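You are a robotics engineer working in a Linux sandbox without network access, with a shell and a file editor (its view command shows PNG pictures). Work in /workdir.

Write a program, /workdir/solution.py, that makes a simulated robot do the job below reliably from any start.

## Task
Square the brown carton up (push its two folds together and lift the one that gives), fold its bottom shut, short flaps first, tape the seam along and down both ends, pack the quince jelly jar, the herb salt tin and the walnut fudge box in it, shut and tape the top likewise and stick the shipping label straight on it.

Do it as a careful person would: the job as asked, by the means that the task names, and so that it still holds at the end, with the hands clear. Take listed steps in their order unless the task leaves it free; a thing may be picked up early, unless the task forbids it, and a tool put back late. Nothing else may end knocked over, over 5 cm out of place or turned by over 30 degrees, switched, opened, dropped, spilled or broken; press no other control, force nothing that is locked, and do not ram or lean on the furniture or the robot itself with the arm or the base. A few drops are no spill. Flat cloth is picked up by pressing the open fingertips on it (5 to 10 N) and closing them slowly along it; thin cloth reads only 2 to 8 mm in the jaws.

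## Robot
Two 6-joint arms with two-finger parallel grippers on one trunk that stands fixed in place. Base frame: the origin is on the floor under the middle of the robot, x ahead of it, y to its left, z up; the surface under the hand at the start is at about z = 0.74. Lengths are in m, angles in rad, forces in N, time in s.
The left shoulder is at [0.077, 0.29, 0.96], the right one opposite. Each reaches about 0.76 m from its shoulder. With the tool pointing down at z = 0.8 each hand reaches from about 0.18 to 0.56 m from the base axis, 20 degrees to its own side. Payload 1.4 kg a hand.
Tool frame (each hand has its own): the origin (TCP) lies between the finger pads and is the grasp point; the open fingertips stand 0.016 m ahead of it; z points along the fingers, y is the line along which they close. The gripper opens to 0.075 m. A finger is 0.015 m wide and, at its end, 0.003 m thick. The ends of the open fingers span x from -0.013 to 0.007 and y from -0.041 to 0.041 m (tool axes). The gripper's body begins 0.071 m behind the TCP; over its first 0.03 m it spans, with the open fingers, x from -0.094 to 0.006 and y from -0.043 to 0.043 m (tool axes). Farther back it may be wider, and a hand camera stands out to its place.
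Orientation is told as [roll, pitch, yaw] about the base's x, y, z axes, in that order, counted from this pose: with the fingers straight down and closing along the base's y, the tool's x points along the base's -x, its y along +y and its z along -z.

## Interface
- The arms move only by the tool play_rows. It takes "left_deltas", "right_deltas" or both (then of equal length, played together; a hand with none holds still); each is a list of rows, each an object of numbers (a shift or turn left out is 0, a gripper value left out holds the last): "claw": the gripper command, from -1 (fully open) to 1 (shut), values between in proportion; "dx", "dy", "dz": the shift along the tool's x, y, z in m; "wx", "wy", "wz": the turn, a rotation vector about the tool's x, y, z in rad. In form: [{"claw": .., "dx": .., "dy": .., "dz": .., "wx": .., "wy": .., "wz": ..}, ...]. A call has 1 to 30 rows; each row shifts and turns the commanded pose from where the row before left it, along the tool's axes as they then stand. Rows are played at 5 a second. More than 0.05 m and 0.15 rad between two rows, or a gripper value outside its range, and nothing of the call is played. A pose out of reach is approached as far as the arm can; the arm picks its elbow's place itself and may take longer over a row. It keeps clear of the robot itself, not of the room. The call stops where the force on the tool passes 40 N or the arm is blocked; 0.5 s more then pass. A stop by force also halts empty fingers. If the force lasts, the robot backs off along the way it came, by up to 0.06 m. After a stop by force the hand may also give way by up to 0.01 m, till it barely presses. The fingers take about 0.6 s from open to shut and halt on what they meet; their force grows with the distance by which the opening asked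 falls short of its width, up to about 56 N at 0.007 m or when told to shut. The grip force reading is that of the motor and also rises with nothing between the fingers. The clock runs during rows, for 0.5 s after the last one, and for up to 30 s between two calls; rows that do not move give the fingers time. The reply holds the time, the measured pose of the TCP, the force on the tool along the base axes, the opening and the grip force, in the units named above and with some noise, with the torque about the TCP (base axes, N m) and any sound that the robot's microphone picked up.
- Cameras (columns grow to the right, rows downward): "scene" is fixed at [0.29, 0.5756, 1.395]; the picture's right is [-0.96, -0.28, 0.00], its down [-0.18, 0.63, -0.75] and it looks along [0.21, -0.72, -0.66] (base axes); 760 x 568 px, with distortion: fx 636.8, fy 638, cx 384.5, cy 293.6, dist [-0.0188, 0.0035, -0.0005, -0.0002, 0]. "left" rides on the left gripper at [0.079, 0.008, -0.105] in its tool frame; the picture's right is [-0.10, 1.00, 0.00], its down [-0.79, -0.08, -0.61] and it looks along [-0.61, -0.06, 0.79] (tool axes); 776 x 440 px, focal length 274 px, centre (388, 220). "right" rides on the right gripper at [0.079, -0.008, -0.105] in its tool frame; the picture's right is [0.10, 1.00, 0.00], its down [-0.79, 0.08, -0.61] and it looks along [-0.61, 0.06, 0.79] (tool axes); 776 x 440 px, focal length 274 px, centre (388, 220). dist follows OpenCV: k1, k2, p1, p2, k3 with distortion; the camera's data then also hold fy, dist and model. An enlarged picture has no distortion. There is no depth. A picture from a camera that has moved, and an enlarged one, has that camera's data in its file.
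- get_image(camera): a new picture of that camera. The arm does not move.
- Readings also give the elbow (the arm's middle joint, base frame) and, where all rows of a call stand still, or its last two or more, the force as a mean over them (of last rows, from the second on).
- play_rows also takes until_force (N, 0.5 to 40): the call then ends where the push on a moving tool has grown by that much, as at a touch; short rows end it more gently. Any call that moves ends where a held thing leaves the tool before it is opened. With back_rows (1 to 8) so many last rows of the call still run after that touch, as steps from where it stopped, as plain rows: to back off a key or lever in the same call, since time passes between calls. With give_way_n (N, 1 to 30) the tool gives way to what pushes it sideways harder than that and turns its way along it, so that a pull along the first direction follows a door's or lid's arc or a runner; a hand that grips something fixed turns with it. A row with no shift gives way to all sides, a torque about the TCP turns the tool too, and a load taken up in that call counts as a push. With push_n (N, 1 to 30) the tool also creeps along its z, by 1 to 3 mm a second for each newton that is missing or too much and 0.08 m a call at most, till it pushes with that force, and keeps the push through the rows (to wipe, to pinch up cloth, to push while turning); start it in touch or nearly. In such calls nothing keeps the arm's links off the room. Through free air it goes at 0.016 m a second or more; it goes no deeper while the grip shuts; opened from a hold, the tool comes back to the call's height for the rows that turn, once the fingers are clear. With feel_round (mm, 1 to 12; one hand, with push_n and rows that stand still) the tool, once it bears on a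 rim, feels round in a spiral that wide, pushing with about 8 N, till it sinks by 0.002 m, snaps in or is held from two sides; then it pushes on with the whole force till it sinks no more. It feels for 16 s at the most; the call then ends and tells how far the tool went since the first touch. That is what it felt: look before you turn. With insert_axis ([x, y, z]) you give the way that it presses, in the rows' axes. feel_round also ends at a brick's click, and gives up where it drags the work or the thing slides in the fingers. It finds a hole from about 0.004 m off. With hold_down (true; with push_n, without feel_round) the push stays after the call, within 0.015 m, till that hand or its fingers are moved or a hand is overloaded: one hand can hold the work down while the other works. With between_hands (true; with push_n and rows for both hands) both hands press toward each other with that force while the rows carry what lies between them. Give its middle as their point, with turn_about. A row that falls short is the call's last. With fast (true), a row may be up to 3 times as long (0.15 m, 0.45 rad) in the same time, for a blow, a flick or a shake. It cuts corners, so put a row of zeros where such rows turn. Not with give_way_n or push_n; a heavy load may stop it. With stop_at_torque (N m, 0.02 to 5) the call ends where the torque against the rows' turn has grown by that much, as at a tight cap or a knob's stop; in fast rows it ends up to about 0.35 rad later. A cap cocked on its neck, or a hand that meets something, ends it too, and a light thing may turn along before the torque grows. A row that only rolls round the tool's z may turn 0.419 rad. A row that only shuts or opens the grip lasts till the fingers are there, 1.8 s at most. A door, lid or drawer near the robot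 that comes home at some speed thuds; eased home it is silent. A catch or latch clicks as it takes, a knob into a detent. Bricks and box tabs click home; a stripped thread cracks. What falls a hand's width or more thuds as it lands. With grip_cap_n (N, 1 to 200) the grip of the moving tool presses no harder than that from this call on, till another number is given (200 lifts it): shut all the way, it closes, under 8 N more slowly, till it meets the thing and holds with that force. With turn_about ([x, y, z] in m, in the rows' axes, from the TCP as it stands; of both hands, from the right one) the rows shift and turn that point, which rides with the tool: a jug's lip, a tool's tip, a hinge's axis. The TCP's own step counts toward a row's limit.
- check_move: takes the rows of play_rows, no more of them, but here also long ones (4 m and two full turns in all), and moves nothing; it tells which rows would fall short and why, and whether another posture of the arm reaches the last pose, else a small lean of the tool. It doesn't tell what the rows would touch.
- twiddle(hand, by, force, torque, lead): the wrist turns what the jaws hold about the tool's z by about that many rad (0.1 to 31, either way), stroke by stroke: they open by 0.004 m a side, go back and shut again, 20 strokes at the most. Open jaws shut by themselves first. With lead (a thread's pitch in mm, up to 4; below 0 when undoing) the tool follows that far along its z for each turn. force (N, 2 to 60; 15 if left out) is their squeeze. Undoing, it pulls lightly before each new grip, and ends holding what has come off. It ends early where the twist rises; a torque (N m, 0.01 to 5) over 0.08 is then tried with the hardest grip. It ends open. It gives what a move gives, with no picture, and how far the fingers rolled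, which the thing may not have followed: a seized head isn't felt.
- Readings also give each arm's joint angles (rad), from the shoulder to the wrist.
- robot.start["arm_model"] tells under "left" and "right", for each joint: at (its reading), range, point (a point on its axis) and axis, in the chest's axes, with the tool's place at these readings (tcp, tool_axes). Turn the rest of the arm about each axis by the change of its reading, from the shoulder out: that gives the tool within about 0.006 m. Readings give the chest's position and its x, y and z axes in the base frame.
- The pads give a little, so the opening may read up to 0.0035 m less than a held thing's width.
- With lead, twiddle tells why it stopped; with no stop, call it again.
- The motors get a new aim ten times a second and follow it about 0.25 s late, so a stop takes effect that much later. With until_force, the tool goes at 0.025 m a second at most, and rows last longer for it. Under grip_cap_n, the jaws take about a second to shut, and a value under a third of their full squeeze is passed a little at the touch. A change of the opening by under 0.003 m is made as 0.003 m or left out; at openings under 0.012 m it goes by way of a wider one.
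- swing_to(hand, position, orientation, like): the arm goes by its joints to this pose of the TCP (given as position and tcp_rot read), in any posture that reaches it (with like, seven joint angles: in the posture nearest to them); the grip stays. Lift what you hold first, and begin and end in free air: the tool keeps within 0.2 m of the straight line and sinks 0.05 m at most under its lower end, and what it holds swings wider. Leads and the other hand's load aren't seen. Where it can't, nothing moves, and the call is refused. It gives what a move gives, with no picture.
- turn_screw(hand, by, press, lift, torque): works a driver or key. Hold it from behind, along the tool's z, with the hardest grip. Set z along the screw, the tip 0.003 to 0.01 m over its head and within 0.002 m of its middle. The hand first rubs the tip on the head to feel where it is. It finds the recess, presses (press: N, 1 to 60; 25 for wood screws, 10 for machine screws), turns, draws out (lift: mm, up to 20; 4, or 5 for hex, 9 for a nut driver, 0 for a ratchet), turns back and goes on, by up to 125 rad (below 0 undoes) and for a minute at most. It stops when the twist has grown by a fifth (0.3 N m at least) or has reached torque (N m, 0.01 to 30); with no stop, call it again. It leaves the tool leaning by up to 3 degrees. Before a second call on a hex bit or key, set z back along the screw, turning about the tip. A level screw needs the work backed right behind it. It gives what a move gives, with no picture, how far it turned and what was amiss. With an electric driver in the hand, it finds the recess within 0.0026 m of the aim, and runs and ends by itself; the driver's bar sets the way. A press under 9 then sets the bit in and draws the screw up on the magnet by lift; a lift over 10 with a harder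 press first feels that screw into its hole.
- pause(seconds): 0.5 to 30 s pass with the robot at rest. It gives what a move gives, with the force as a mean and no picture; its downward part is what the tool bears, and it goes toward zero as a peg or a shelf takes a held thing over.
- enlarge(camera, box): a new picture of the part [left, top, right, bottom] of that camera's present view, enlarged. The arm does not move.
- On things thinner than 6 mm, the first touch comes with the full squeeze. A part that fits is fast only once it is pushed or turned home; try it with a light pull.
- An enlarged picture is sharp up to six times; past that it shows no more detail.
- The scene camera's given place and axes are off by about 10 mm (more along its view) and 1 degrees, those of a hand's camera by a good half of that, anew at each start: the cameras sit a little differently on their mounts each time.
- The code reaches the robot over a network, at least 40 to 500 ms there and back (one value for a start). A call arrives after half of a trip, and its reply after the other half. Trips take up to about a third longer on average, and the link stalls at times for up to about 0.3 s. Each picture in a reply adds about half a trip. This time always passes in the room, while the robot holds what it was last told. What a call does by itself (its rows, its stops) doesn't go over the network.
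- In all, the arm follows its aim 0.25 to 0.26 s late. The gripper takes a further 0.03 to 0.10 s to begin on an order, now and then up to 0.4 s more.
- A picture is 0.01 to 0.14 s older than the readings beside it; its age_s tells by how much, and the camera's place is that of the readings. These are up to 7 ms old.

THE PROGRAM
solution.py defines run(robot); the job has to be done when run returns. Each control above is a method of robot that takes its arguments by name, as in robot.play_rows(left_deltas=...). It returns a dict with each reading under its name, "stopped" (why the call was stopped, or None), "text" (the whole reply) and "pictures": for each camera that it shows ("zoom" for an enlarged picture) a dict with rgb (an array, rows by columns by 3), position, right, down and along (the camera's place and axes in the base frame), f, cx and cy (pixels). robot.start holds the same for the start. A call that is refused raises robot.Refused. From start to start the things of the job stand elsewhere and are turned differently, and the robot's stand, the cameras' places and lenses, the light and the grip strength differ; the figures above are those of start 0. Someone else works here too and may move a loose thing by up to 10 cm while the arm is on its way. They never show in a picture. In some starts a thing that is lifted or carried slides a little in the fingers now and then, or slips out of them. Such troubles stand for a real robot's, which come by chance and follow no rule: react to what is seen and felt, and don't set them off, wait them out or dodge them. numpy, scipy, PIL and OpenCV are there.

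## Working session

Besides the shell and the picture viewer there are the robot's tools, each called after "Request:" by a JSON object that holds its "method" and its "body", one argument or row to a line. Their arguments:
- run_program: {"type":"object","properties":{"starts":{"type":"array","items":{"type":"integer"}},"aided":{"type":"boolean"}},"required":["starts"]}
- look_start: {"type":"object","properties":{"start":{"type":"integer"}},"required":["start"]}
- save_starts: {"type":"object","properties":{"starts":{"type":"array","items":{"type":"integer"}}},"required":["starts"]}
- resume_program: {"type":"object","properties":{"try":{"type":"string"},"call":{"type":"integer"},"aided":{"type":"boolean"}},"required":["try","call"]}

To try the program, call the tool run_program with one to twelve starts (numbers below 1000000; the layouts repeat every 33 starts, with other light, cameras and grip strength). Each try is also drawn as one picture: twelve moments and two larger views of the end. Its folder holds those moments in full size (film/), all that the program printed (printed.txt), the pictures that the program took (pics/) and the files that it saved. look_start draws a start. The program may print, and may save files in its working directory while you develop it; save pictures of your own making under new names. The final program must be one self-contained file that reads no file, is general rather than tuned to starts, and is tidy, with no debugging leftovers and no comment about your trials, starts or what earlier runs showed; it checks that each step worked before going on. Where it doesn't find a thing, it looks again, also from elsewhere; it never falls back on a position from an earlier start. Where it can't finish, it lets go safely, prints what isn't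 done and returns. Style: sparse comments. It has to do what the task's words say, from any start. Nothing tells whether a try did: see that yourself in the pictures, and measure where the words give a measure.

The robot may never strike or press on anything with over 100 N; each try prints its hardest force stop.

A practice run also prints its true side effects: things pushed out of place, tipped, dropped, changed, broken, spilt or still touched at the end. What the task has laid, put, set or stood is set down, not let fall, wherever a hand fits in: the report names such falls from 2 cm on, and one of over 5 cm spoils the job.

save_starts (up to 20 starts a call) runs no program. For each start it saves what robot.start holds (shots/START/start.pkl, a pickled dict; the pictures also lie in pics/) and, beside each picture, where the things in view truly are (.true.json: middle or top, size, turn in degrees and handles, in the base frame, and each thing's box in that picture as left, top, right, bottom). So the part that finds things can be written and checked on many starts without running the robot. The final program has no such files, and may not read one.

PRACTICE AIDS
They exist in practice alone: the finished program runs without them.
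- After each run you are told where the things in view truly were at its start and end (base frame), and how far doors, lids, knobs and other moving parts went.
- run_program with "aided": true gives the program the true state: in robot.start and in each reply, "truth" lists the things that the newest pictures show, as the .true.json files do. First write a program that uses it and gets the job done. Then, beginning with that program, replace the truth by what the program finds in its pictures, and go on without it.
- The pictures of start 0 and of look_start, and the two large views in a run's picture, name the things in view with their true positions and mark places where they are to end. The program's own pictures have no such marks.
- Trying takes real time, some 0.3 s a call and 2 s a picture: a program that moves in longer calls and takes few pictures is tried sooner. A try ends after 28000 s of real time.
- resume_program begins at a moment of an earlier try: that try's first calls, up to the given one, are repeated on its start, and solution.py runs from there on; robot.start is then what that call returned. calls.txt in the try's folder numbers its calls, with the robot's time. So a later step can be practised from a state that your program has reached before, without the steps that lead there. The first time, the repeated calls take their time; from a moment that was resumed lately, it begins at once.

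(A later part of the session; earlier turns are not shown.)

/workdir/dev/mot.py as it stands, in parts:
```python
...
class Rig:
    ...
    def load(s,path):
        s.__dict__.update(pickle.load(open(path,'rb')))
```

```bash
cd /workdir; cat dev/old_037.py dev/old_044.py dev/old_066.py; cat dev/old_063.py
```

```text
import sys; sys.path.insert(0,'/workdir/dev')
from lab import *
def run(robot): start(robot,go2c,'/workdir/runs/036_start3/mark_square.pkl')
PAD=np.array([.003,-OPEN/2,.011]); REST=np.array([0,-.1,1.7,1.1,1.57,0])
def stage(g,F,c=None,**k): return F,g.solids(carton=(c or g.carton).solids(),**k)
def pick(g,tag,h,stages,fam,point,w=0,room=.015,skip=-.01):
    O,cost=fam; P=hand_points(w); H=pose(O,-O@point); k,m=best_of(h,H,stages,P[P[:,2]<skip],0,cost,room); told(tag,H[k],m); need(m>.3,tag); return H[k]
def truegun(g,cam='right'):
    g.call('get_image',camera=cam); t=g.truth['red tape gun']; print('  gun',t['centre'],t['yaw'],t.get('tilt'),t.get('foot_top_z'),g['right'].width,g['right'].felt)
def go(g):
    g.cheat_cal(); t=g.truth['brown carton']
    g.truth.setdefault('red tape gun',dict(centre=[.464,-.54,.769],yaw=0,size=[0,0,0])); g.things.update(true_solids(g.truth))
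    c=Carton(planar(*t['centre'][:2],rad(t['yaw'])),rad(2)); g.believe(c)
    G0=planar(.464,-.54,0); G1=planar(.35,-.675,rad(27)); hold=shift([-.06,-.017,.012]); up=shift(EZ*.06)
    H=hold@pick(g,'gun','right',[(u@G@hold,g.solids(without=['gun'])) for G in (G0,G1) for u in (np.eye(4),up)],variants(axes([.4,0,-1],-EX),(EY,12)),TIP,.05)
    g.travel(right=up@G0@H,left=fk('left',REST),jaws={'right':.055,'left':0}); truegun(g)
    g.move(right=G0@H,step=.02); g.settle('right'); g.grip('right',0); truegun(g)
    g.move(right=shift(EZ*.04)@G0@H,step=.015,pushes={'right':4*EZ}); g.peek('lifted',hands=['right']); g.call('pause',seconds=.5); truegun(g)
    g.move(right=[between(shift(EZ*.04)@G0,shift(EZ*.04)@G1,t)@H for t in (.5,1)]); truegun(g)
    g.move(right=G1@H,step=.01,pushes={'right':0*EZ}); g.grip('right',.055); g.move(right=up@G1@H); truegun(g); g.things['gun']=gun_solids(G1); g.mark('staged',G1=G1)
    go1(g)
def go1(g):
    c=g.carton; C=c.frame; D=shift([0,-.09,0])@C; F={'left':shift([-.111,0,0]),'right':shift([.256,0,0])}; H={}
    def S(h,X,out=0,up=0): return X@shift([SIDE[h]*out,0,up])@F[h]
    for h in HANDS:
        N=axes([.35,0,-1],-EX) if h=='left' else np.array([axes([0,0,-1],EX),axes([.5,0,-1],-EY)])
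        H[h]=pick(g,'slide '+h,h,[stage(g,S(h,C,.008,.04)),stage(g,S(h,C,.008)),stage(g,S(h,D),c.but(D))],variants(N,(EY,15),(EX,45),(EZ,20)),TIP)
    def both(X,out=0,up=0): return {h:S(h,X,out,up)@H[h] for h in HANDS}
    def sq(X,f,d): return {h:-SIDE[h]*X[:3,0]*f-EZ*d for h in HANDS}
    g.travel(**both(C,.008,.04),jaws={'right':0}); g.move(**both(C,.008,.002),step=.015,pushes=sq(C,0,1)); g.peek('down')
    g.move(**both(C,0,.002),step=.005,pushes=sq(C,2,1)); g.peek('squeezed')
    g.move(**both(D,0,.002),step=.012); g.peek('slid',c.but(D))
    g.move(**both(D,.01,.002),step=.01,pushes=sq(C,0,0)); g.move(**both(D,.01,.04)); c=g.peek('off'); g.mark('slid')
    go2(g)
def go2(g):
    c=g.carton; C=c.frame; ex,ey=C[:3,0],C[:3,1]
    pin=pick(g,'pin','left',[(at(C,[.022,y,z]),g.solids(without=['carton'])) for y,z in ((-.117,.004),(-.145,.03))],variants(axes([.4,.62,-1],-EX),(EX,7),([0,.85,.53],30),(EZ,12)),TIP,room=.012)
    def P(y,z): return at(C,[.022,y,z])@pin
    def fold(t,out=0,up=0):
        a=rad(np.interp(t,[2,5,18,50,100],[22,23,40,40,22])); W=c.but(frame=C,angle=rad(t)).wall('right')[0]
        return pose(C[:3,:3]@axes([-np.sin(a),0,-np.cos(a)],-EY),apply(W,[np.interp(t,[15,50,110,140],[.1415,.1285,.1285,.135]),-.072,-CARD])+out*ex+up*EZ)
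    pad=pick(g,'pad','right',[(fold(*t),g.solids(without=['carton'])) for t in ((2,.01,.035),(2,.01),(18,),(50,),(48,.02,.04),(105,))],variants(np.eye(3),(EY,55),(EZ,14),(EX,7)),PAD,OPEN,.012)
    def R(*a): return fold(*a)@pad
    g['right'].point=PAD
    g.travel(left=P(-.145,.03),right=R(2,.01,.035),jaws={'left':0,'right':OPEN})
    g.move(left=P(-.138,.012),right=R(2,.01,.015))
    g.move(left=P(-.136,.007),right=R(2,.006),step=.005); g.peek('before')
    g.move(left=P(-.117,.007),step=.005)
    g.move(left=P(-.117,.004),step=.005,pushes={'left':-8*EZ+2*ey}); c=g.peek('pin'); C=c.frame
    g.move(right=R(2),step=.005,pushes={'right':-2*ex-.4*ey})
    g.move(right=[R(t) for t in np.linspace(2,55,40)[1:]],step=.02,turn=.1); c=g.peek('arc',c.but(angle=rad(55))); g.check(c.angle>.7,'open')
    g.move(right=[R(t) for t in np.linspace(55,103,10)[1:]],step=.02,turn=.1); g.peek('arc',c.but(angle=rad(103)))
    g.move(right=[R(t,.004) for t in np.linspace(103,48,8)[1:]]+[R(48,.02,.04)],step=.025,pushes={'right':0*EZ}); g.press(left=0*EZ)
    g.move(left=P(-.15,.03)); c=g.peek('half',c.but(angle=rad(48))); g.mark('half'); go2b(g)
SLANT=np.array([-.017,0,.001])
def go2b(g):
    c=g.carton; ex=c.frame[:3,0]; d=.02; c2=c.but(shift(ex*d)@c.frame); A=shift([-.111,-.02,.002]); up=shift(-ex*.008+EZ*.03); left=shift(-ex*.008)
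    def low(c,*ts): return [(at(c.frame@A,[0,0,0]),{k:v for k,v in g.solids(carton=c.but(angle=t).solids()).items() if k!='table'}) for t in ts]
    cost=lambda R:.25*off(R,[.5,.3,-1])+2*np.maximum(0,off(R,-EZ)-1)
    H=told('shift',*choose('left',low(c,c.angle)+[stage(g,up@c.frame@A)],cost))
    H2=told('stop',*choose('left',low(c2,c.angle,1.63),lambda R:cost(R)+.15*np.arccos(np.clip((np.einsum('nij,ij->n',R,H[:3,:3])-1)/2,-1,1))))
    g.travel(left=up@c.frame@A@H2,right=fk('right',REST),jaws={'right':0})
    g.move(left=left@c.frame@A@H2,step=.012,pushes={'left':-1*EZ}); g.move(left=c2.frame@A@H2,step=.012,pushes={'left':-1*EZ+1.5*ex}); c=g.peek('shifted',c2); C=c.frame; ex=C[:3,0]
    def fold(t,out=0):
        W=c.but(angle=t).wall('back')[0]; return pose(C[:3,:3]@ry(-np.interp(t,[.8,2.4],[-.25,.05])),apply(W,[-.002,-.02,-.003]))@shift(unit([1,0,1])*out)
    K=pick(g,'hook','right',[stage(g,fold(t,.02),c.but(angle=t)) for t in (c.angle,1.7,2.5)],variants(axes(-EZ,EX),([1,0,-1],28),([1,0,1],58)),SLANT,skip=1); g['right'].point=SLANT
    g.travel(right=fold(c.angle,.025)@K)
    def push(t,r,f): return (C[:3,:3]@ry(-t))@[-r,0,f]
    g.move(right=fold(c.angle)@K,left=g['left'].aim,step=.01,pushes={'right':push(c.angle,2,.7),'left':2*ex-2*EZ}); g.peek('touch')
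    g.move(right=[fold(t)@K for t in np.linspace(c.angle,1.2,5)],step=.015,pushes={'right':push(1.2,2.5,1.3)}); g.peek('69',c.but(angle=1.2))
    g.move(right=[fold(t)@K for t in np.linspace(1.2,1.6,5)],step=.015,pushes={'right':push(1.6,4.5,1.7)}); g.peek('92',c.but(angle=1.6))
    g.press(left=-EZ*.5); g.move(left=[shift(-ex*.01+EZ*.005)@g['left'].aim,shift(-ex*.01+EZ*.005)@g['left'].aim@shift(-EZ*.03)],pushes={'left':0*EZ}); g.travel(left=fk('left',REST)); g.peek('alone')
    top=rad(139)
    g.move(right=[fold(t)@K for t in np.linspace(1.6,top,12)],step=.02,pushes={'right':push(top,1.5,2)}); g.check(g.peek('over',c.but(angle=top)).angle>2.2,'over')
    g.move(right=[fold(t)@K for t in np.linspace(top,rad(85),8)]+[fold(rad(85),.03)@K],step=.025,pushes={'right':0*EZ})
    c=g.peek('square',c.but(angle=rad(90))); g.mark('square'); g['right'].point=TIP
    g.check(abs(c.angle-np.pi/2)<.2,'square')
    go3(g)
def go2c(g):
    c=g.carton; C=c.frame
    def fold(t,out=0):
        W=c.but(angle=t).wall('back')[0]; return pose(C[:3,:3]@ry(-np.interp(t,[.8,2.4],[-.25,.05])),apply(W,[-.002,0,-.003]))@shift(unit([1,0,1])*out)
    K=pick(g,'hook','right',[stage(g,fold(t,.02),c.but(angle=t)) for t in (c.angle,1.7,2.6)],variants(axes(-EZ,EX),([1,0,-1],28),([1,0,1],58)),SLANT,skip=1); g['right'].point=SLANT
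    def push(t,r,f): return (C[:3,:3]@ry(-t))@[-r,0,f]
    g.move(right=fold(c.angle,.015)@K); g.move(right=fold(c.angle)@K,step=.01,pushes={'right':push(c.angle,4,.7)}); top=rad(149)
    g.move(right=[fold(t)@K for t in np.linspace(c.angle,top,12)],step=.02,pushes={'right':push(top,1.5,2.3)}); g.check(g.peek('over',c.but(angle=top)).angle>2.2,'over')
    g.move(right=[fold(t)@K for t in np.linspace(top,rad(92),8)]+[fold(rad(92),.03)@K],step=.025,pushes={'right':0*EZ})
    c=g.peek('square',c.but(angle=rad(90))); g.mark('square'); g['right'].point=TIP
    g.check(abs(c.angle-np.pi/2)<.1,'square'); go3(g)
def go3(g):
    c=g.carton; C=c.frame; ex,ey=C[:3,0],C[:3,1]; F={}; H={}
    for h in HANDS: F[h]=pose(C[:3,:3],apply(c.wall(h)[0],[SHORT/2,-.04,-CARD]))
    pivot=(F['left'][:3,3]+F['right'][:3,3])/2; lift=.12
    def hung(a): return c.but(shift(pivot+EZ*lift*min(1,a))@pose(rotv(-ex*a))@shift(-pivot)@C)
    for h in HANDS:
        out=shift(ex*SIDE[h]*.025)
        H[h]=told(h,*choose(h,[stage(g,out@F[h])]+[stage(g,shift(EZ*lift*min(1,a))@F[h],hung(a)) for a in (0,.7,1.57)],lambda R:.4*off(R,[-SIDE[h],0,0])))
    def both(out,up): return {h:shift(ex*SIDE[h]*out+EZ*up)@F[h]@H[h] for h in HANDS}
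    g.travel(**both(.025,0),jaws={'right':0}); g.move(**both(.004,0),step=.01); g.settle(*HANDS)
    def sq(f,w=0): return {h:-SIDE[h]*ex*f+EZ*w for h in HANDS}
    g.move(**both(0,0),step=.005,pushes=sq(5)); g.peek('squeezed')
    for up in (.04,.08,.12):
        g.move(**both(0,up),step=.012,pushes=sq(5,.3)); g.peek(f'up {up}',hung(up*13),frame=C)
    g.mark('hang',F=F,H=H)
import sys; sys.path.insert(0,'/workdir/dev')
from lab import *
def run(robot): start(robot,go,'/workdir/runs/035_start3/mark_half.pkl')
REST=np.array([0,-.1,1.7,1.1,1.57,0])
def pinches(slants,places,depth):
    L=np.array([(a,u,s) for a in slants for u in places for s in (-1,1)]); a,u,s=L.T
    z=np.c_[np.sin(rad(a)),-np.cos(rad(a)),0*a]; y=s[:,None]*EZ; R=np.stack([np.cross(y,z),y,z],-1)
    return L,pose(R,np.c_[u,0*u+FLAP-depth,0*u]-R@TIP)
EDGE=np.array([0,.053+FLAP,0])
def tilted(E,t): return E@pose(rx(-t))@shift(-EDGE)
def stage(g,c,k,bend,out=0,hand=None):
    c=c.but(flaps={k:bend}); return c.flap(*k)@shift(EY*out),g.solids(hand,carton=c.solids(without=[k]))
def standing(c,M,yaw,th,up=0):
    s=c.but(tilted(planar(0,0,yaw),np.pi/2),th); return s.but(shift([*(M-s.middle()[:2]),up])@s.frame)
def go(g):
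    g.things['gun']=gun_solids(g.keep['G1'])
    c=g.carton; k=('back','bottom'); j=('front','bottom'); E0=c.frame@shift(EDGE); th=c.angle
    M=np.array([.45,-.18]); up=shift(EZ*.03); L,H=pinches(range(-48,49,8),(-.06,-.03,0,.03,.06),.035); P=hand_points(.02); best=(-9,); B=rad(-18)
    for h,yaw,b0 in (('right',rad(135),rad(-40)),('right',rad(135),rad(-50))):
        S=standing(c,M,yaw,th); E1=S.frame@shift(EDGE)@pose(rx(np.pi/2))
        steps=[(tilted(E0,0),b0),(tilted(E0,B-b0),B),(up@tilted(between(E0,E1,.5),rad(50)),B),(up@tilted(E1,rad(72)),B),(tilted(E1,rad(72)),B),(S.frame,B)]
        shear=[standing(c,M,yaw,rad(t),.006) for t in np.linspace(deg(th),150,12)]
        A=c.flap(*k)@shift(EY*FLAP)@pose(rx(b0))@shift([0,-FLAP,-.022]); st=[(shift(EZ*.015-c.frame[:3,1]*.035)@A,g.solids(carton=c.solids([k])))]+[stage(g,c.but(F),k,b) for F,b in steps]+[stage(g,s,k,B) for s in (shear[5],shear[-1])]
        i,m=best_of(h,H,st,P,0,abs(L[:,1])*2+abs(L[:,0])*.002,.012); print(h,L[i],m)
        if m>best[0]: best=(m,h,yaw,S,steps,shear,H[i],A@H[i])
    m,h,yaw,S,steps,shear,HR,A=best; need(m>.3,'pinch'); o=other_of(h)
    def R(F,b): return {h:c.but(F).flap(*k,b)@HR}
    g['right'].point=TIP
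    g.travel(**{o:fk(o,REST),h:shift(EZ*.015-c.frame[:3,1]*.035)@A},jaws={h:OPEN,o:.05}); g.move(**{h:A},step=.015); g.peek('round',hands=[h])
    b0=steps[0][1]; rel=np.linspace(-b0,0,7); path=[]; ws=[]
    for r in rel:
        t=(-b0-r)*.7; F=c.but(tilted(E0,t)).flap(*k,-(-b0-r)*.3); w=.035*np.sin(r)+.004
        path.append(F@shift(EY*FLAP)@pose(rx(-r))@shift([0,-FLAP,-(w-.004)/2])@HR); ws.append(w)
    g.play({h:[between(A,path[0],.5),path[0],path[0]]+path+[path[-1]]*2},{h:[ws[0]+.004]*3+ws[1:-1]+[0]}); g.peek('closed',hands=[h]); print(g[h].width)
    g.move(**{h:[R(*s)[h] for s in steps[2:4]]},step=.03); g.peek('hang',hands=[h])
    g.move(**R(*steps[4]),step=.02); g.move(**R(*steps[5]),step=.02); c2=g.peek('stand',S,hands=[h]); print('   want',describe(S)); g.mark('stand',HR=HR)
    g.check(c2.frame[2,1]<-.9,'stand')
    st=[stage(g,c2,j,B,d,o) for d in (.04,0)]+[stage(g,s,j,B) for s in (shear[5],shear[-1])]
    i,m=best_of(o,H,st,P,0,abs(L[:,1])*2+abs(L[:,0])*.002,.012); print(o,L[i],m); HL=H[i]; why(o,HL,st,P)
    A=c2.flap(*j,0)@shift(EY*FLAP)@pose(rx(B))@shift(-EY*FLAP)@HL
    g.travel(**{o:A@shift(-EZ*.05)},jaws={o:.06}); g.move(**{o:A},step=.02); g.move(**{o:c2.flap(*j,B)@HL},jaws={o:0}); g.peek('both'); print(g[o].width)
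    def both(ss): return {o:[s.flap(*j,B)@HL for s in ss],h:[s.flap(*k,B)@HR for s in ss]}
    g.move(**both(shear[:1]),step=.01); g.peek('up')
    g.move(**both(shear[1:6]),step=.02); g.peek('mid',shear[5]); g.move(**both(shear[6:]),step=.02); g.peek('over',shear[-1])
    g.move(**both(shear[:5:-1]+[standing(c,M,yaw,rad(88),u) for u in (.006,0)]),step=.02); g.peek('back',standing(c,M,yaw,rad(88)))
    g.play({h:[g[h].aim]*3 for h in HANDS},{h:.05 for h in HANDS}); g.move(**{h:shift(EZ*.012)@g[h].aim@shift(-EZ*.075) for h in HANDS}); g.peek('free'); g.mark('square'); go2(g)
W=.04
def padders(g,keys,angles,r=.055):
    c=g.carton; sq=c.but(angle=np.pi/2); L=np.array([(a,b,s) for a in range(-48,49,8) for b in range(0,61,6) for s in (-1,1)]); a,b,s=L.T
    z=np.c_[np.sin(rad(a)),-np.cos(rad(a)),0*a]; y=s[:,None]*EZ; R=rx(-rad(b))@np.stack([np.cross(y,z),y,z],-1)
    pts=np.c_[0*s+.003,-s*W/2,0*s+.014]; O=pose(R,-(R@pts[...,None])[...,0]); P=hand_points(W); P=P[P[:,2]<-.012]
    mid={h:c.flap(*keys[h],0)[:3,3] for h in HANDS}; F={}
    for h in HANDS: F[h]=pose(axes(mid[other_of(h)]-mid[h],c.flap(*keys[h],0)[:3,0]),mid[h])
    def spot(h,a,out=0,up=0): return F[h]@shift(rx(rad(a))@[0,r+up,-CARD/2-out])
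    def state(a): return c.but(flaps={k:rad(a) for k in keys.values()})
    H={}
    for h in HANDS*2:
        o=other_of(h); st=[(spot(h,*t),{**g.solids(carton=state(t[0]).solids([keys[h]])),**(arm_solids(o,spot(o,*t)@H[o],W) if o in H else {})}) for t in [(0,.025,.03)]+[(a,) for a in angles]]
        i,m=best_of(h,O,st,P,0,np.abs(a)*.003+np.abs(b-15)*.006,.015); H[h]=O[i]; g[h].point=pts[i]; print(h,L[i],m)
    return (lambda aa,*t:{h:[spot(h,a,*t)@H[h] for a in aa] for h in keys}),state,lambda a,f:{h:F[h][:3,:3]@rx(rad(a))@EZ*f for h in HANDS}
def go2(g):
    keys={'left':('right','bottom'),'right':('left','bottom')}
    P,state,push=padders(g,keys,(0,45,90,120))
    g.travel(**{h:p[0] for h,p in P([0],.025,.03).items()},jaws={h:W for h in HANDS}); g.move(**P([0],.008),step=.015); g.settle(*HANDS); g.peek('there'); a0=0
    for a,f in ((8,2.5),(30,3.3),(55,3.3),(75,3.3),(95,3.3),(115,3.3),(140,3.3)):
        g.move(**P(np.linspace(a0,a,4)),step=.012,pushes=push(a,f)); a0=a; c=g.peek(f'{a}',state(a)); g.check(c.angle>1.15 and min(c.flaps[k] for k in keys.values())>rad(a-45),'square')
    g.move(**P(np.linspace(a0,65,8)),step=.02,pushes=push(0,0)); g.peek('released',state(85))
    g.mark('short')
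import sys; sys.path.insert(0,'/workdir/dev')
from lab import *
def run(robot): start(robot,go,'/workdir/runs/064_start3/mark_gun.pkl')
REST=np.array([0,-.1,1.7,1.1,1.57,0])
BODY={k:v for k,v in FIXTURES.items() if k!='table'}
def lid(c): return c.frame@pose(np.c_[EX,EZ,-EY],inv(c.frame)[:3,:3]@(c.middle()-c.frame[:3,3])-EY*LID)
def quarter(g,stage,x,y,az,N=7,turn=65):
    c=g.carton; B=lid(c); p=apply(B,[0,0,-.07]); P0=planar(*p[:2],heading(B[:3,0]),p[2]); rel=inv(P0)@c.frame
    z1=(.816,.81)[stage]; top=(.888,.853)[stage]; P1=planar(x,y,rad(az),z1)
    def level(t,z): P=between(P0,P1,t); P[2,3]=z; return P
    def carton(P,a): return g.solids(carton=c.but(P@pose(rx(rad(a)))@rel).solids())
    way=[(P0,0,0),(level(.15,(p[2]+top)/2+.005),.15*turn,.15*turn),(level(.5,top),.55*turn,.55*turn),(level(1,top-.015),turn,turn),(P1,turn,90)]; H={}
    for h in HANDS:
        n=EX*SIDE[h]; F=shift(-n*.1085)
        st=[(P0@shift(-n*.02)@F,carton(P0,0))]+[s for P,a,b in way for T in [P@pose(rx(rad(a)))@F] for s in ((T,carton(P,b)),(T,BODY,P[:3,:3]@n*7))]
        H[h]=F@told(h,*choose(h,st,lambda R:.3*np.abs(off(R,n)-rad(55))),P0)
    def both(P,a,out=0): return {h:P@pose(rx(rad(a)))@shift(-EX*SIDE[h]*out)@H[h] for h in HANDS}
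    def sq(P,f,w=0): return {h:P[:3,0]*SIDE[h]*f+EZ*w for h in HANDS}
    def see(tag):
        g.call('get_image',camera='scene'); c2=true_carton(g.newest) or c; B2=lid(c2)
        print(f'[{g.n}]',tag,'mid',mm(c2.middle()),'x',B2[:3,0].round(2),f'turn {deg(np.arctan2(B2[2,1],B2[2,2])):.0f}',*[f"{h[0]} on {mm(apply(inv(B2)@g[h].now(),TIP))} e {mm(P0[:3,:3].T@(apply(g[h].now(),TIP)-apply(g[h].aim,TIP)))}" for h in HANDS])
    g.travel(**both(P0,0,.02),jaws={h:0 for h in HANDS}); g.move(**both(P0,0,.004),step=.01); g.settle(*HANDS)
    g.move(**both(P0,0),step=.005,pushes=sq(P0,N)); see('squeezed'); del g.things['carton']
    for P,a,b in way[1:]:
        T=both(P,a); n=max(len(timed([g[h].aim,T[h]],.015,.09)) for h in HANDS); A={h:g[h].aim for h in HANDS}
        g.play({h:[between(A[h]@shift(TIP),T[h]@shift(TIP),(k+1)/n)@shift(-TIP) for k in range(n)] for h in HANDS},pushes=sq(P,N,.6*(b<90))); see(f'turn {a:.0f}')
    g.press(**sq(P1,0)); g.move(**both(P1,turn,.025),step=.012); return g.peek('free',c.but(P1@pose(rx(np.pi/2))@rel),frame=P1)
def go(g):
    g.peek('start'); c=quarter(g,0,.42,-.18,112); g.mark('side'); g.check(abs(c.frame[2,1])<.1,'side')
    c=quarter(g,1,.43,-.185,115); g.mark('upright')
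import sys; sys.path.insert(0,'/workdir/dev')
from lab import *
def run(robot): start(robot,go2,'/workdir/runs/062_start3/mark_half.pkl')
def pinches(slants,places,depth):
    L=np.array([(a,u,s) for a in slants for u in places for s in (-1,1)]); a,u,s=L.T
    z=np.c_[np.sin(rad(a)),-np.cos(rad(a)),0*a]; y=s[:,None]*EZ; R=np.stack([np.cross(y,z),y,z],-1)
    return L,pose(R,np.c_[u,0*u+FLAP-depth,0*u]-R@TIP)
FRONT,BACK=('front','bottom'),('back','bottom'); SHORTS=[('left','bottom'),('right','bottom')]
def lid(c): return c.frame@pose(np.c_[EX,EZ,-EY],inv(c.frame)[:3,:3]@(c.middle()-c.frame[:3,3])-EY*LID)
def gun_at(s,z,gam):
    c,n=np.cos(rad(gam)),np.sin(rad(gam)); R=np.array([[-c,-n,0],[0,0,1],[-n,c,0]]); return pose(R,np.array([s,0,z])-R@ROLLER)
E=.1205; PATH=[(-E-.02,-.045,76),(-E,-.045,76),(-E,0,76),(-.1085,.012,76),(-.05,.012,66),(0,.012,54),(.05,.012,42),(.1085,.012,30),(E,0,30),(E,-.06,30),(E,-.06,55)]
SEEN=set()
def report(g,tag,B,HG):
    g.peek(tag,frame=B,hands=HANDS)
    for t in g.newest:
        if t['name']=='red tape gun': print('    gun err',mm(B[:3,:3].T@(np.array(t['centre'])-apply(g['right'].now()@inv(HG),[0,0,.029]))),'handle',mm(B[:3,:3].T@(np.array(t['handles'][0])-apply(g['right'].now()@inv(HG),[-.094,-.017,.029]))),t['tilt'],t['foot_top_z'])
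        elif t['name'] not in SEEN and ('tape' in t['name'] or 'strip' in t['name']): print('   ',t)
def tools(g):
    B,HG=g.keep['B'],g.keep['HG']; X=B[:3,0]
    def at(*p): return B@gun_at(*p)@HG
    def legs(*L): g.check(not g.trace('right',[(at(s*1e-3,z*1e-3,gam),X*fx+EZ*fz,n) for s,z,gam,fx,fz,n in L]),'cut'); g.peek(str(L[-1][:3]),frame=B)
    def zoom(b=[300,130,560,325]): g.call('enlarge',camera='scene',box=b)
    return B,HG,X,at,legs,zoom
def go(g):
    g.call('pause',seconds=.5); g.check(g['right'].width>.015,'gun lost')
    g.keep['HG']=HG=shift([0,0,-.003])@g.keep['HG']; g['right'].point=apply(inv(HG),ROLLER); g.keep['B']=g.keep['B']@shift([-.003,0,.001]); L=g['left']
    B,HG,X,at,legs,zoom=tools(g); e=120.5
    g.press(left=-EZ*17)
    legs((-e-15,-62,84,0,0,4),(-e,-62,84,1.5,0,4),(-e,-62,84,5.5,0,4),(-e,-62,84,5.5,.5,1),(-e,-8,84,5.5,.8,8))
    legs((-e,-8,84,1.5,.5,3),(-e+2,6,84,1.5,.3,2),(-110,9,83,1.5,-.5,2),(-110,8.4,82,2.7,-5,3))
    legs((-110,9,82,1,-.5,3),(-97,13,80,1,0,3),(-97,12,80,.5,-6,3),(-60,12,68,.5,-6,5)); zoom()
    def arm(p): return arm_solids('right',at(*p),.022)
    def with_gun(p): return {**g.solids(),**gun_solids(B@gun_at(*p)),**arm(p)}
    P0=B@shift([.04,-.053,0]); LATE=PATH[4:]
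    H,m=choose('left',[(P0,with_gun(p)) for p in LATE]+[(P0,arm(p),-EZ*15) for p in LATE]+[(shift(EZ*.03)@P0,with_gun(LATE[0]))],lambda R:off(B[:3,:3]@R,-EZ)*.6); told('press',H,m,P0)
    g.press(left=0*EZ); g.move(left=shift(EZ*.03)@L.aim); L.point=TIP; g.travel(left=shift(EZ*.03)@P0@H,jaws={'left':0}); g.move(left=P0@H,step=.01,pushes={'left':-EZ*3}); g.press(left=-EZ*15); g.peek('left on',frame=B); g.mark('half'); go2(g)
def go2(g):
    B,HG,X,at,legs,zoom=tools(g); e=120.5
    g.call('pause',seconds=.5); g.check(g['right'].width>.015,'gun lost'); R=g['right']; L=g['left']
    ALL=[((-.05,.012,66),-6*EZ),((.05,.012,48),-6*EZ),((.11,.01,42),0*X),((.1205,-.03,31),-5.5*X),((.1205,-.062,30),-5.5*X),((.1205,-.062,58),-4*X),((.145,-.062,58),0*X)]
    TA=[fk('right',R.asked(ik('right',at(*p))[0],f)) for p,f in ALL]; P0=B@shift([.055,-.053,0])
    st=[(P0,{**g.solids(),**gun_solids(B@gun_at(*p))}) for p,f in ALL[:5]]+[(P0,grown({**arm_solids('right',T,.022),**gun_solids(T@inv(HG))},.02),-EZ*15) for T in TA[1:]]
    H,m=choose('left',st,lambda R:off(B[:3,:3]@R,-EZ)*.4); told('press',H,m,P0)
    g.press(left=0*EZ); g.move(left=shift(EZ*.025)@L.aim); g.travel(left=shift(EZ*.025)@P0@H); g.move(left=P0@H,step=.01,pushes={'left':-EZ*3}); g.press(left=-EZ*15); g.peek('left on',frame=B)
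    legs((0,12,56,.5,-6,6),(50,12,48,.5,-6,5),(98,12,43,.5,-6,5))
    legs((100,12,42,.5,-2,2),(110,8.4,42,0,-1.5,2),(110,8.4,42,-1.8,-5,3))
    legs((111,9,41,0,-1,3),(e+1,3,39,0,-.3,2),(e,-9,36,-1,-.3,2),(e,-9,36,-5.5,-.5,4))
    legs((e,-30,31,-5.5,-.8,4),(e,-62,30,-5.5,-.8,4)); g.mark('down')
    for gam in (38,46,54,62): legs((e,-62,gam,-4.5,-.3,3))
    legs((e,-62,62,0,0,3),(e+25,-62,62,0,0,4)); zoom(); g.call('get_image',camera='left'); g.mark('cut')
    g.move(right=[at(.145,.04,50),at(-.08,.04,70)]); B0=B; g.keep['B']=B@shift([0,.045,0]); B,HG,X,at,legs,zoom=tools(g)
    legs((-90,12,70,0,-1,4),(-90,12,70,0,-6,3),(-80,12,70,.5,-6,3)); s=-80
    for d in (15,25,35,45):
        legs((s,12,65,0,-1,3),(s+d,12,60,.3,-1,4),(s+d,12,60,.3,-6,3),(s+d+8,12,60,.5,-6,3)); s+=d+8
    legs((s,12,60,0,0,3),(s,30,60,0,0,3),(s+20,30,55,0,0,3)); zoom()
```

```bash
cd /workdir; cat dev/vis.py; cat tmp/t5.py; cat dev/dry.py tmp/dry.sh; cat tmp/s4.py tmp/l2.py
```

```text
import cv2
from scipy.ndimage import map_coordinates
from mot import *
TABLE=0.74
def project(p,X,T=None):
    Y=pt(inv(p['T'] if T is None else T),X); z=np.maximum(Y[...,2:],1e-3)
    return Y[...,:2]/z*p['f']+[p['cx'],p['cy']]
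def rays(p,uv,T=None):
    T=p['T'] if T is None else T; uv=np.asarray(uv,float)
    d=np.concatenate([(uv-[p['cx'],p['cy']])/p['f'],np.ones(uv.shape[:-1]+(1,))],-1)
    return d@T[:3,:3].T
def onplane(p,uv,z):
    d=rays(p,uv); o=p['T'][:3,3]; return o+d*((z-o[2])/np.minimum(d[...,2:],-1e-3))
def undist(p):
    if p.get('dist') is None: return p
    K=np.array([[p['f'],0,p['cx']],[0,p.get('fy',p['f']),p['cy']],[0,0,1]]); K2=K.copy(); K2[1,1]=p['f']
    q=dict(p); q['rgb']=cv2.undistort(p['rgb'],K,np.array(p['dist'],float),None,K2); q['dist']=None; return q
def topdown(p,z,box,res=.002):
    xs=np.arange(box[0],box[2],res); ys=np.arange(box[1],box[3],res)
    G=np.stack(np.broadcast_arrays(xs[:,None],ys[None],z),-1); uv=project(p,G).astype(np.float32)
    return cv2.remap(p['rgb'],uv[...,0],uv[...,1],cv2.INTER_LINEAR)

# ---- hand shape
PROFILE=np.array([[.007,.016,.003],[-.002,.016,.003],[.007,0,.005],[-.018,0,.005],[.007,-.02,.012],[-.038,-.02,.012],[.007,-.037,.02],[-.057,-.037,.02],[.007,-.052,.025],[-.093,-.052,.025],[.007,-.066,.025],[-.093,-.066,.025]])
def corners(lo,hi): return np.array([[x,y,z] for x in (lo[0],hi[0]) for y in (lo[1],hi[1]) for z in (lo[2],hi[2])])
def hand_parts(width):
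    parts=[]
    for s in (-1,1):
        for k in range(0,10,2):
            P=PROFILE[k:k+4]
            parts.append(np.array([[x,s*(width/2+t*u),z] for x,z,t in P for u in (0,1)]))
    parts.append(corners([-.097,-.043,-.087],[.007,.043,-.060]))
    parts.append(corners([-.073,-.029,-.2],[-.015,.029,-.087]))
    return parts
def own_mask(p,hand,width,grow=9):
    m=np.zeros(p['rgb'].shape[:2],np.uint8); T=inv(p['T'])@p['hands'][hand]
    for P in hand_parts(width):
        Y=pt(T,P); Y=Y[Y[:,2]>.01]
        if len(Y)>2:
            uv=np.clip(Y[:,:2]/Y[:,2:]*p['f']+[p['cx'],p['cy']],-3000,3000)
            cv2.fillConvexPoly(m,cv2.convexHull(uv.astype(np.int32)),1)
    return cv2.dilate(m,np.ones((2*grow+1,)*2,np.uint8))>0

def solve(f,x,steps=4,eps=1e-5):
    """Gauss-Newton; f gives residuals in sigmas and the count of those that may be outliers."""
    x=np.array(x,float)
    for _ in range(steps):
        r,n=f(x); w=np.ones(len(r)); w[:n]=1/(1+r[:n]**2)
        J=np.array([f(x+eps*e)[0]-r for e in np.eye(len(x))]).T/eps
        x-=np.linalg.solve(J.T@(J*w[:,None]),J.T@(w*r))
    return x

def seg(a,b,n,step=.008):
    a,b=np.array(a,float),np.array(b,float); k=max(2,int(np.linalg.norm(b-a)/step))
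    P=a+(b-a)*((np.arange(k)+.5)/k)[:,None]
    return np.c_[P,np.tile((b-a)/np.linalg.norm(b-a),(k,1)),np.tile(n,(k,1))]
def flat_edges():
    z=lambda x:.0075+.005*min(1,(x+.105)/.145)
    E=[seg([-.105,-.046,z(-.105)],[-.105,.046,z(-.105)],[-1,0,0]),seg([.25,-.05,z(1)],[.25,.05,z(1)],[1,0,0])]
    for s in (-1,1):
        for x,n,y in ((-.1015,-1,.12),(.2465,1,.124)): E.append(seg([x,s*.057,z(x)],[x,s*y,z(x)],[n,0,0]))
        E.append(seg([-.098,s*.1225,z(-.098)],[.034,s*.1225,z(.034)],[0,s,0]))
        E.append(seg([.047,s*.1265,z(1)],[.243,s*.1265,z(1)],[0,s,0]))
    return np.vstack(E)
def moved(E,T): return np.c_[pt(T,E[:,:3]),E[:,3:6]@T[:3,:3].T,E[:,6:9]@T[:3,:3].T]
def find_edges(p,F,E,reach,least,signed=True):
    """Strongest step of F across each model edge: (index, pixel, outward normal)."""
    uv=project(p,E[:,:3]); t=project(p,E[:,:3]+E[:,3:6]*.001)-uv; t/=np.linalg.norm(t,axis=1)[:,None]+1e-9
    n=t[:,::-1]*[1,-1]; n*=np.where(((project(p,E[:,:3]+E[:,6:9]*.001)-uv)*n).sum(1)<0,-1,1)[:,None]
    s=np.arange(-reach-1,reach+1.01,.5)
    G=uv[:,None,None]+s[None,:,None,None]*n[:,None,None]+np.arange(-2,3)[None,None,:,None]*t[:,None,None]
    V=map_coordinates(F,[G[...,1],G[...,0]],order=1,cval=np.nan).mean(2)
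    D=V[:,:-4]-V[:,4:]
    if not signed: D=np.abs(D)
    seen=np.isfinite(D[:,D.shape[1]//2]); D=np.nan_to_num(D)
    k=np.clip((D*(1-.4*(s[2:-2]/reach)**2)).argmax(1),1,D.shape[1]-2); i=np.arange(len(D))
    a,b,c=D[i,k-1],D[i,k],D[i,k+1]
    ok=seen&(b>least)&(b>=a)&(b>=c)&(a!=0)&(c!=0)
    off=s[k+2]+.25*(a-c)/np.minimum(a-2*b+c,-1e-9)
    return np.flatnonzero(ok),(uv+off[:,None]*n)[ok],n[ok],seen
def logred(p):
    F=np.log(cv2.GaussianBlur(p['rgb'][...,0].astype(np.float32),(0,0),.6)+8); F[p['mask']]=np.nan; return F
def planar(x,z=TABLE): return pose(rz(x[2]),[x[0],x[1],z])

SIGMA=np.r_[np.radians([.7,.8,1,1.5,2,4]),[.006]*3,np.radians([.5]*3)]
def camera_of(p,y):
    return fk(p['cam'],p['q']+y[:6])@pose(rotv(y[9:12]),y[6:9])@p['mount']
def matches(pics):
    sift=cv2.SIFT_create(1500,contrastThreshold=0.012); K=[];D=[];out=[]
    for p in pics:
        k,d=sift.detectAndCompute(cv2.cvtColor(p['rgb'],cv2.COLOR_RGB2GRAY),(~p['mask']).astype(np.uint8))
        K.append(rays(p,np.array([x.pt for x in k])-.25+PIX,np.eye(4))); D.append(np.sqrt(d/d.sum(1,keepdims=True)))
    for i in range(len(pics)):
        for j in range(i):
            S=D[i]@D[j].T; o=np.argpartition(-S,1,axis=1)[:,:2]; r=np.arange(len(S))
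            d=2-2*S[r[:,None],o]
            a=np.flatnonzero((d[:,0]<.6*d[:,1])&(S.argmax(0)[o[:,0]]==r)); u,v=K[i][a],K[j][o[a,0]]
            ok=np.abs(skew(pics[i]['T'],pics[j]['T'],u,v))<.15; u,v=u[ok],v[ok]
            if len(u)<12: continue
            _,m=cv2.findEssentialMat(u[:,:2],v[:,:2],np.eye(3),cv2.RANSAC,.999,1.2/pics[i]['f'])
            if m is not None and m.sum()>=10:
                k=np.flatnonzero(m); k=k[::1+len(k)//60]; out.append((i,j,u[k],v[k]))
    return out
PIX=0.0
def skew(A,B,u,v):
    u=u@A[:3,:3].T; v=v@B[:3,:3].T; t=B[:3,3]-A[:3,3]
    a,b=np.cross(t,u),np.cross(t,v)
    return (a*v).sum(1)/np.sqrt((a*a+b*b).sum(1))
def nudge(T,v): return T@pose(rotv(v[3:]),v[:3])
def calibrate(pics,M,x,rounds,carton,fix=0):
    """x: joint offsets and camera mount of each arm, then the flat carton's x, y and yaw."""
    E=flat_edges(); N=len(pics); col={'left':0,'right':12}; e=1e-6; I=np.eye(6)*e; x=x.copy()
    loose=np.r_[[.0007]*3,[.002]*3]
    for sigma,reach in rounds:
        terms=[]
        for i,j,u,v in M:
            terms.append(((i,j),lambda A,B,u=u,v=v:skew(A,B,u,v)*pics[0]['f'],.6))
        for i,p in enumerate(pics if carton else []):
            W=moved(E,planar(x[24:])); d=W[:,:3]-p['T'][:3,3]
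            far=np.flatnonzero((d*W[:,6:]).sum(1)/np.linalg.norm(d,axis=1)>-.12)
            k,uv,n,_=find_edges(p,logred(p),W[far],reach,.12)
            terms.append(((i,N),lambda A,B,p=p,P=E[far[k],:3],uv=uv,n=n:((project(p,pt(B,P),A)-uv)*n).sum(1),.5))
        for _ in range(2):
            C=[p['T'] for p in pics]+[planar(x[24:])]
            H=np.zeros((6*N+30,)*2); g=np.zeros(6*N+30); left=[]
            def add(idx,J,r,w): H[np.ix_(idx,idx)]+=J.T@(J*w[:,None]); g[idx]+=J.T@(w*r)
            for (i,j),f,share in terms:
                r=f(C[i],C[j]); left.append(np.abs(r))
                J=np.array([f(nudge(C[i],d),C[j])-r for d in I]+[f(C[i],nudge(C[j],d))-r for d in I]).T/e
                add(np.r_[6*i:6*i+6,6*j:6*j+6],J,r,share/(sigma**2+r*r))
            for i,p in enumerate(pics):
                k=col[p['cam']]; y=x[k:k+12]
                def miss(y): D=inv(camera_of(p,y))@C[i]; return np.r_[D[:3,3],logr(D[:3,:3])]
                r=miss(y); J=np.c_[np.eye(6),np.array([miss(y+d)-r for d in np.eye(12)*e]).T/e]
                add(np.r_[6*i:6*i+6,6*N+6+k:6*N+18+k],J,r,loose**-2)
            add(np.r_[6*N+6:6*N+30],np.eye(24),x[:24],np.tile(SIGMA,2)**-2)
            add(np.r_[6*N:6*N+6],np.eye(6),np.zeros(6),np.array([1+fix,1+fix,1e12,1e12,1e12,1+fix]))
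            d=-np.linalg.solve(H,g)
            for i,p in enumerate(pics): p['T']=nudge(p['T'],d[6*i:6*i+6])
            x[:24]+=d[6*N+6:]; x[24:26]+=C[N][:2,:2]@d[6*N:6*N+2]; x[26]+=d[6*N+5]
    a=np.concatenate(left[:len(M)]); b=np.concatenate(left[len(M):]) if carton else np.zeros(1)
    return x,(np.median(a),np.median(b),len(a),len(b))
import sys,time; sys.path.insert(0,'/workdir/dev')
import vis
from vis import *
pics,truth,st=pickle.load(open('../runs/005_start3/pics.pkl','rb'))
def prep(sel):
    P=[]
    for h,n,p,l in sel:
        p=dict(p); T=pose(rpy(l['r'][h+'_tcp_rot']),l['r'][h+'_position'])
        p.update(cam=h,q=ik(h,T)[0],T=camT(p),hands={h:T}); p['mount']=inv(T)@p['T']; p['mask']=own_mask(p,h,.075,25); P.append(p)
    return P

ref=None
for sel,dc,fix in ((pics,0,1e12),(pics,0,0),(pics[0::4],0,0),(pics[1::4],0,0),(pics[0::3],0,0),(pics[1::3],0,0),(pics[2::3],0,0)):
    t=time.time(); P=prep(sel)
    M=matches(P); x=np.r_[np.zeros(24),.445,-.167,-np.pi/2]
    x,q=calibrate(P,M,x,[(15,0),(4,0),(1,0)],False)
    x,q=calibrate(P,M,x,[(3,14),(1.5,5),(.7,3),(.5,2)],True,fix); print(len(P),len(M),np.round(q,3),round(time.time()-t),x[24:26],np.degrees(x[26]).round(2))
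    if ref is None: ref=x; pickle.dump(x,open('/workdir/dev/cal3.pkl','wb'))
    for k,h,p in ((0,'left',[.43,-.06,.76]),(12,'right',[.445,-.42,.76])):
        q=ik(h,pose(rz(-.5*(h=='left'))@ry(-.3)@DOWN,p))[0]
        D=inv(planar(x[24:]))@fk(h,q+x[k:k+6]); D0=inv(planar(ref[24:]))@fk(h,q+ref[k:k+6])
        print('   ',np.degrees(x[k:k+6]).round(2),(x[k+6:k+9]*1000).round(1),np.degrees(x[k+9:k+12]).round(2),'tcp err',((D-D0)[:3,3]*1000).round(1))
"""dry run: python3 dev/dry.py START  (kinematic dummy, blank pictures)"""
import sys,os,json,pickle,runpy; sys.path.insert(0,'/workdir/dev')
from kin import *
class Dummy:
    class Refused(Exception): pass
    def __init__(s,n):
        s.start=pickle.load(open(f'/workdir/shots/{n}/start.pkl','rb')); T={}
        for c in ['scene','left','right']:
            for t in json.load(open(f'/workdir/shots/{n}/pics/000_{c}.true.json'))['things']: T[t['name']]=t
        s.start['truth']=list(T.values())
        s.T={h:pose(rpy(s.start[h+'_tcp_rot']),s.start[h+'_position']) for h in SIDE}; s.t=0; s.w={h:.075 for h in SIDE}
        s.X={}
        for h in SIDE:
            p=s.start['pictures'][h]; s.X[h]=inv(s.T[h])@pose(np.c_[p['right'],p['down'],p['along']],p['position'])
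    def reply(s):
        r=dict(stopped=None,text='',time=round(s.t,1),pictures={})
        for h in SIDE:
            r[h+'_position']=list(s.T[h][:3,3]); r[h+'_tcp_rot']=list(Rotation.from_matrix(s.T[h][:3,:3]@DOWN).as_euler('xyz'))
            r[h+'_force']=[0,0,0]; r[h+'_moment']=[0,0,0]; r[h+'_width']=s.w[h]; r[h+'_grip_force']=0
        return r
    def play_rows(s,left_deltas=None,right_deltas=None,**k):
        for h,rows in (('left',left_deltas),('right',right_deltas)):
            for r in rows or []:
                v=np.array([r.get(k,0) for k in ('dx','dy','dz','wx','wy','wz')]); s.T[h]=s.T[h]@pose(rotv(v[3:]),v[:3])
                if 'claw' in r: s.w[h]=round((1-r['claw'])*.0375,4)
        s.t+=.7+.2*len(left_deltas or right_deltas); return s.reply()
    def swing_to(s,hand,position,orientation): s.T[hand]=pose(rpy(orientation),position); s.t+=2; return s.reply()
    def check_move(s,**k): return dict(text='',stopped=None)
    def pause(s,seconds): s.t+=seconds; return s.reply()
    def get_image(s,camera):
        p=dict(s.start['pictures'][camera])
        if camera in SIDE:
            C=s.T[camera]@s.X[camera]; p.update(position=C[:3,3],right=C[:3,0],down=C[:3,1],along=C[:3,2])
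        return dict(stopped=None,pictures={camera:p})
    def enlarge(s,camera,box): return dict(stopped=None,pictures={'zoom':s.get_image(camera)['pictures'][camera]})
if __name__=='__main__':
    os.makedirs('/tmp/dry',exist_ok=True); os.chdir('/tmp/dry'); os.environ['DRY']='1'
    d=Dummy(int(sys.argv[1])); runpy.run_path('/workdir/solution.py')['run'](d); print('dry ok',d.t)
#!/bin/bash
cd /workdir; timeout 550 python3 dev/dry.py ${1:-3} 2>&1 | cut -c1-${3:-250} | tail -${2:-60}
import sys; sys.path[:0]=['/workdir/dev','/workdir/tmp']
from lab import *
import json
def truth(n):
    T={}
    for c in ['scene','left','right']:
        for t in json.load(open(f'/workdir/shots/{n}/pics/000_{c}.true.json'))['things']: T[t['name']]=t
    return T
PAD=np.array([.003,-OPEN/2,.011])
def flat(S): return {**FIXTURES,**{f'{a} {b}':v for a,p in S.items() for b,v in p.items()}}
def pin(c,S):
    L=[(l,f,p,s) for l in (25,32,40) for f in range(-20,66,8) for p in (-16,-8,0,8,16) for s in (-1,1)]
    O=np.array([rz(rad(p))@axes([np.tan(rad(f)),np.sin(rad(l)),-np.cos(rad(l))],s*EX) for l,f,p,s in L]); A=np.array(L)
    cost=abs(A[:,0]-32)*.01+abs(A[:,1]-14)*.004+abs(A[:,2])*.008
    P=hand_points(0); P=P[P[:,2]<-.01]
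    k,m=best_of('left',pose(O,-O@TIP),[(at(c.frame,[.022,y,z]),flat(S)) for y,z in ((-.122,.004),(-.138,.012))],P,0,cost,.012); return L[k],round(m,2)
def pad(c,S):
    ts=[2,18,50,80,108]; st=[]
    for t in ts:
        a=rad(np.interp(t,[2,5,18,50,100],[22,23,40,40,22])); W=c.but(angle=rad(t)).wall('right')[0]
        st.append((pose(c.frame[:3,:3]@axes([-np.sin(a),0,-np.cos(a)],-EY),apply(W,[np.interp(t,[15,50],[.1415,.1285]),-.072,-CARD])),flat(S)))
    L=[(f,p,e) for f in range(-60,61,10) for p in (-16,-8,0,8,16) for e in (-8,0,8)]; A=np.array(L)
    O=np.array([rz(rad(p))@rx(rad(e))@ry(rad(f)) for f,p,e in L]); P=hand_points(OPEN); P=P[P[:,2]<-.01]
    k,m=best_of('right',pose(O,-O@PAD),st,P,0,abs(A[:,0])*.005+abs(A[:,1])*.008+abs(A[:,2])*.01,.012); return L[k],round(m,2)
if __name__=='__main__':
  for n in range(33):
    T=truth(n)
    if 'brown carton' not in T: continue
    t=T['brown carton']; c=Carton(planar(*t['centre'][:2],rad(t['yaw'])),rad(2)); S=true_solids(T)
    print(n,t['centre'][:2],t['yaw'],str((pin(c,S),pad(c,S))).replace('np.float64',''))
import json,numpy as np
for n in range(33):
    T={}
    for c in ['scene','left','right']:
        for t in json.load(open(f'/workdir/shots/{n}/pics/000_{c}.true.json'))['things']: T[t['name']]=t
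    out=f'{n:2d}'
    for k,v in T.items():
        s=k.split()[-1]
        if 'centre' in v and s in('carton','jar','tin','box','label','gun','stand') :
            out+=f" {s[:3]}({v['centre'][0]*1000:.0f},{v['centre'][1]*1000:.0f}"+(f",{v['yaw']:.0f})" if s not in('jar','tin') else ')')
    print(out)
    if n==3:
        for k,v in T.items():
            if 'carton' not in k: print('     ',v)
```

```bash
cd /workdir
cat tmp/mont.py; python tmp/mont.py tmp/m.png 4 0.5 $(for i in 0 1 2 4 5 6 7 8 9 10 11 12 13 14 15 16; do echo shots/$i/pics/000_scene.png; done); python - <<'E'
import json,glob,collections
C=collections.Counter()
for n in range(33):
    S=set()
    for c in ['scene','left','right']:
        for t in json.load(open(f'/workdir/shots/{n}/pics/000_{c}.true.json'))['things']: S.add(t['name'])
    C.update(S)
print(C)
E
```

```text
import sys,cv2,numpy as np
def mont(files,cols,out,scale=1.0):
    ims=[cv2.imread(f) if isinstance(f,str) else f for f in files]
    ims=[cv2.resize(i,None,fx=scale,fy=scale,interpolation=cv2.INTER_AREA if scale<1 else cv2.INTER_CUBIC) for i in ims]
    h=max(i.shape[0] for i in ims); w=max(i.shape[1] for i in ims)
    rows=(len(ims)+cols-1)//cols
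    M=np.zeros((rows*h,cols*w,3),np.uint8)
    for k,i in enumerate(ims):
        M[k//cols*h:k//cols*h+i.shape[0],k%cols*w:k%cols*w+i.shape[1]]=i
        if isinstance(files[k],str): cv2.putText(M,'/'.join(files[k].split('/')[-3:])[-30:],(k%cols*w+3,k//cols*h+12),0,0.4,(0,255,255),1)
    cv2.imwrite(out,M)
if __name__=='__main__':
    mont(sys.argv[4:],int(sys.argv[2]),sys.argv[1],float(sys.argv[3]))
Counter({'brown carton inside': 33, 'brown carton back wall': 33, 'quince jelly jar': 33, 'brown carton front bottom flap': 33, 'walnut fudge box': 33, 'brown carton back bottom flap': 33, 'brown carton left wall': 33, 'herb salt tin': 33, 'shipping label': 33, 'brown carton left bottom flap': 33, 'brown carton': 32, 'brown carton left top flap': 32, 'brown carton front top flap': 31, 'brown carton back top flap': 28, 'brown carton right bottom flap': 21, 'brown carton right wall': 17, 'label stand': 11, 'red tape gun': 8, 'brown carton right top flap': 1})
```

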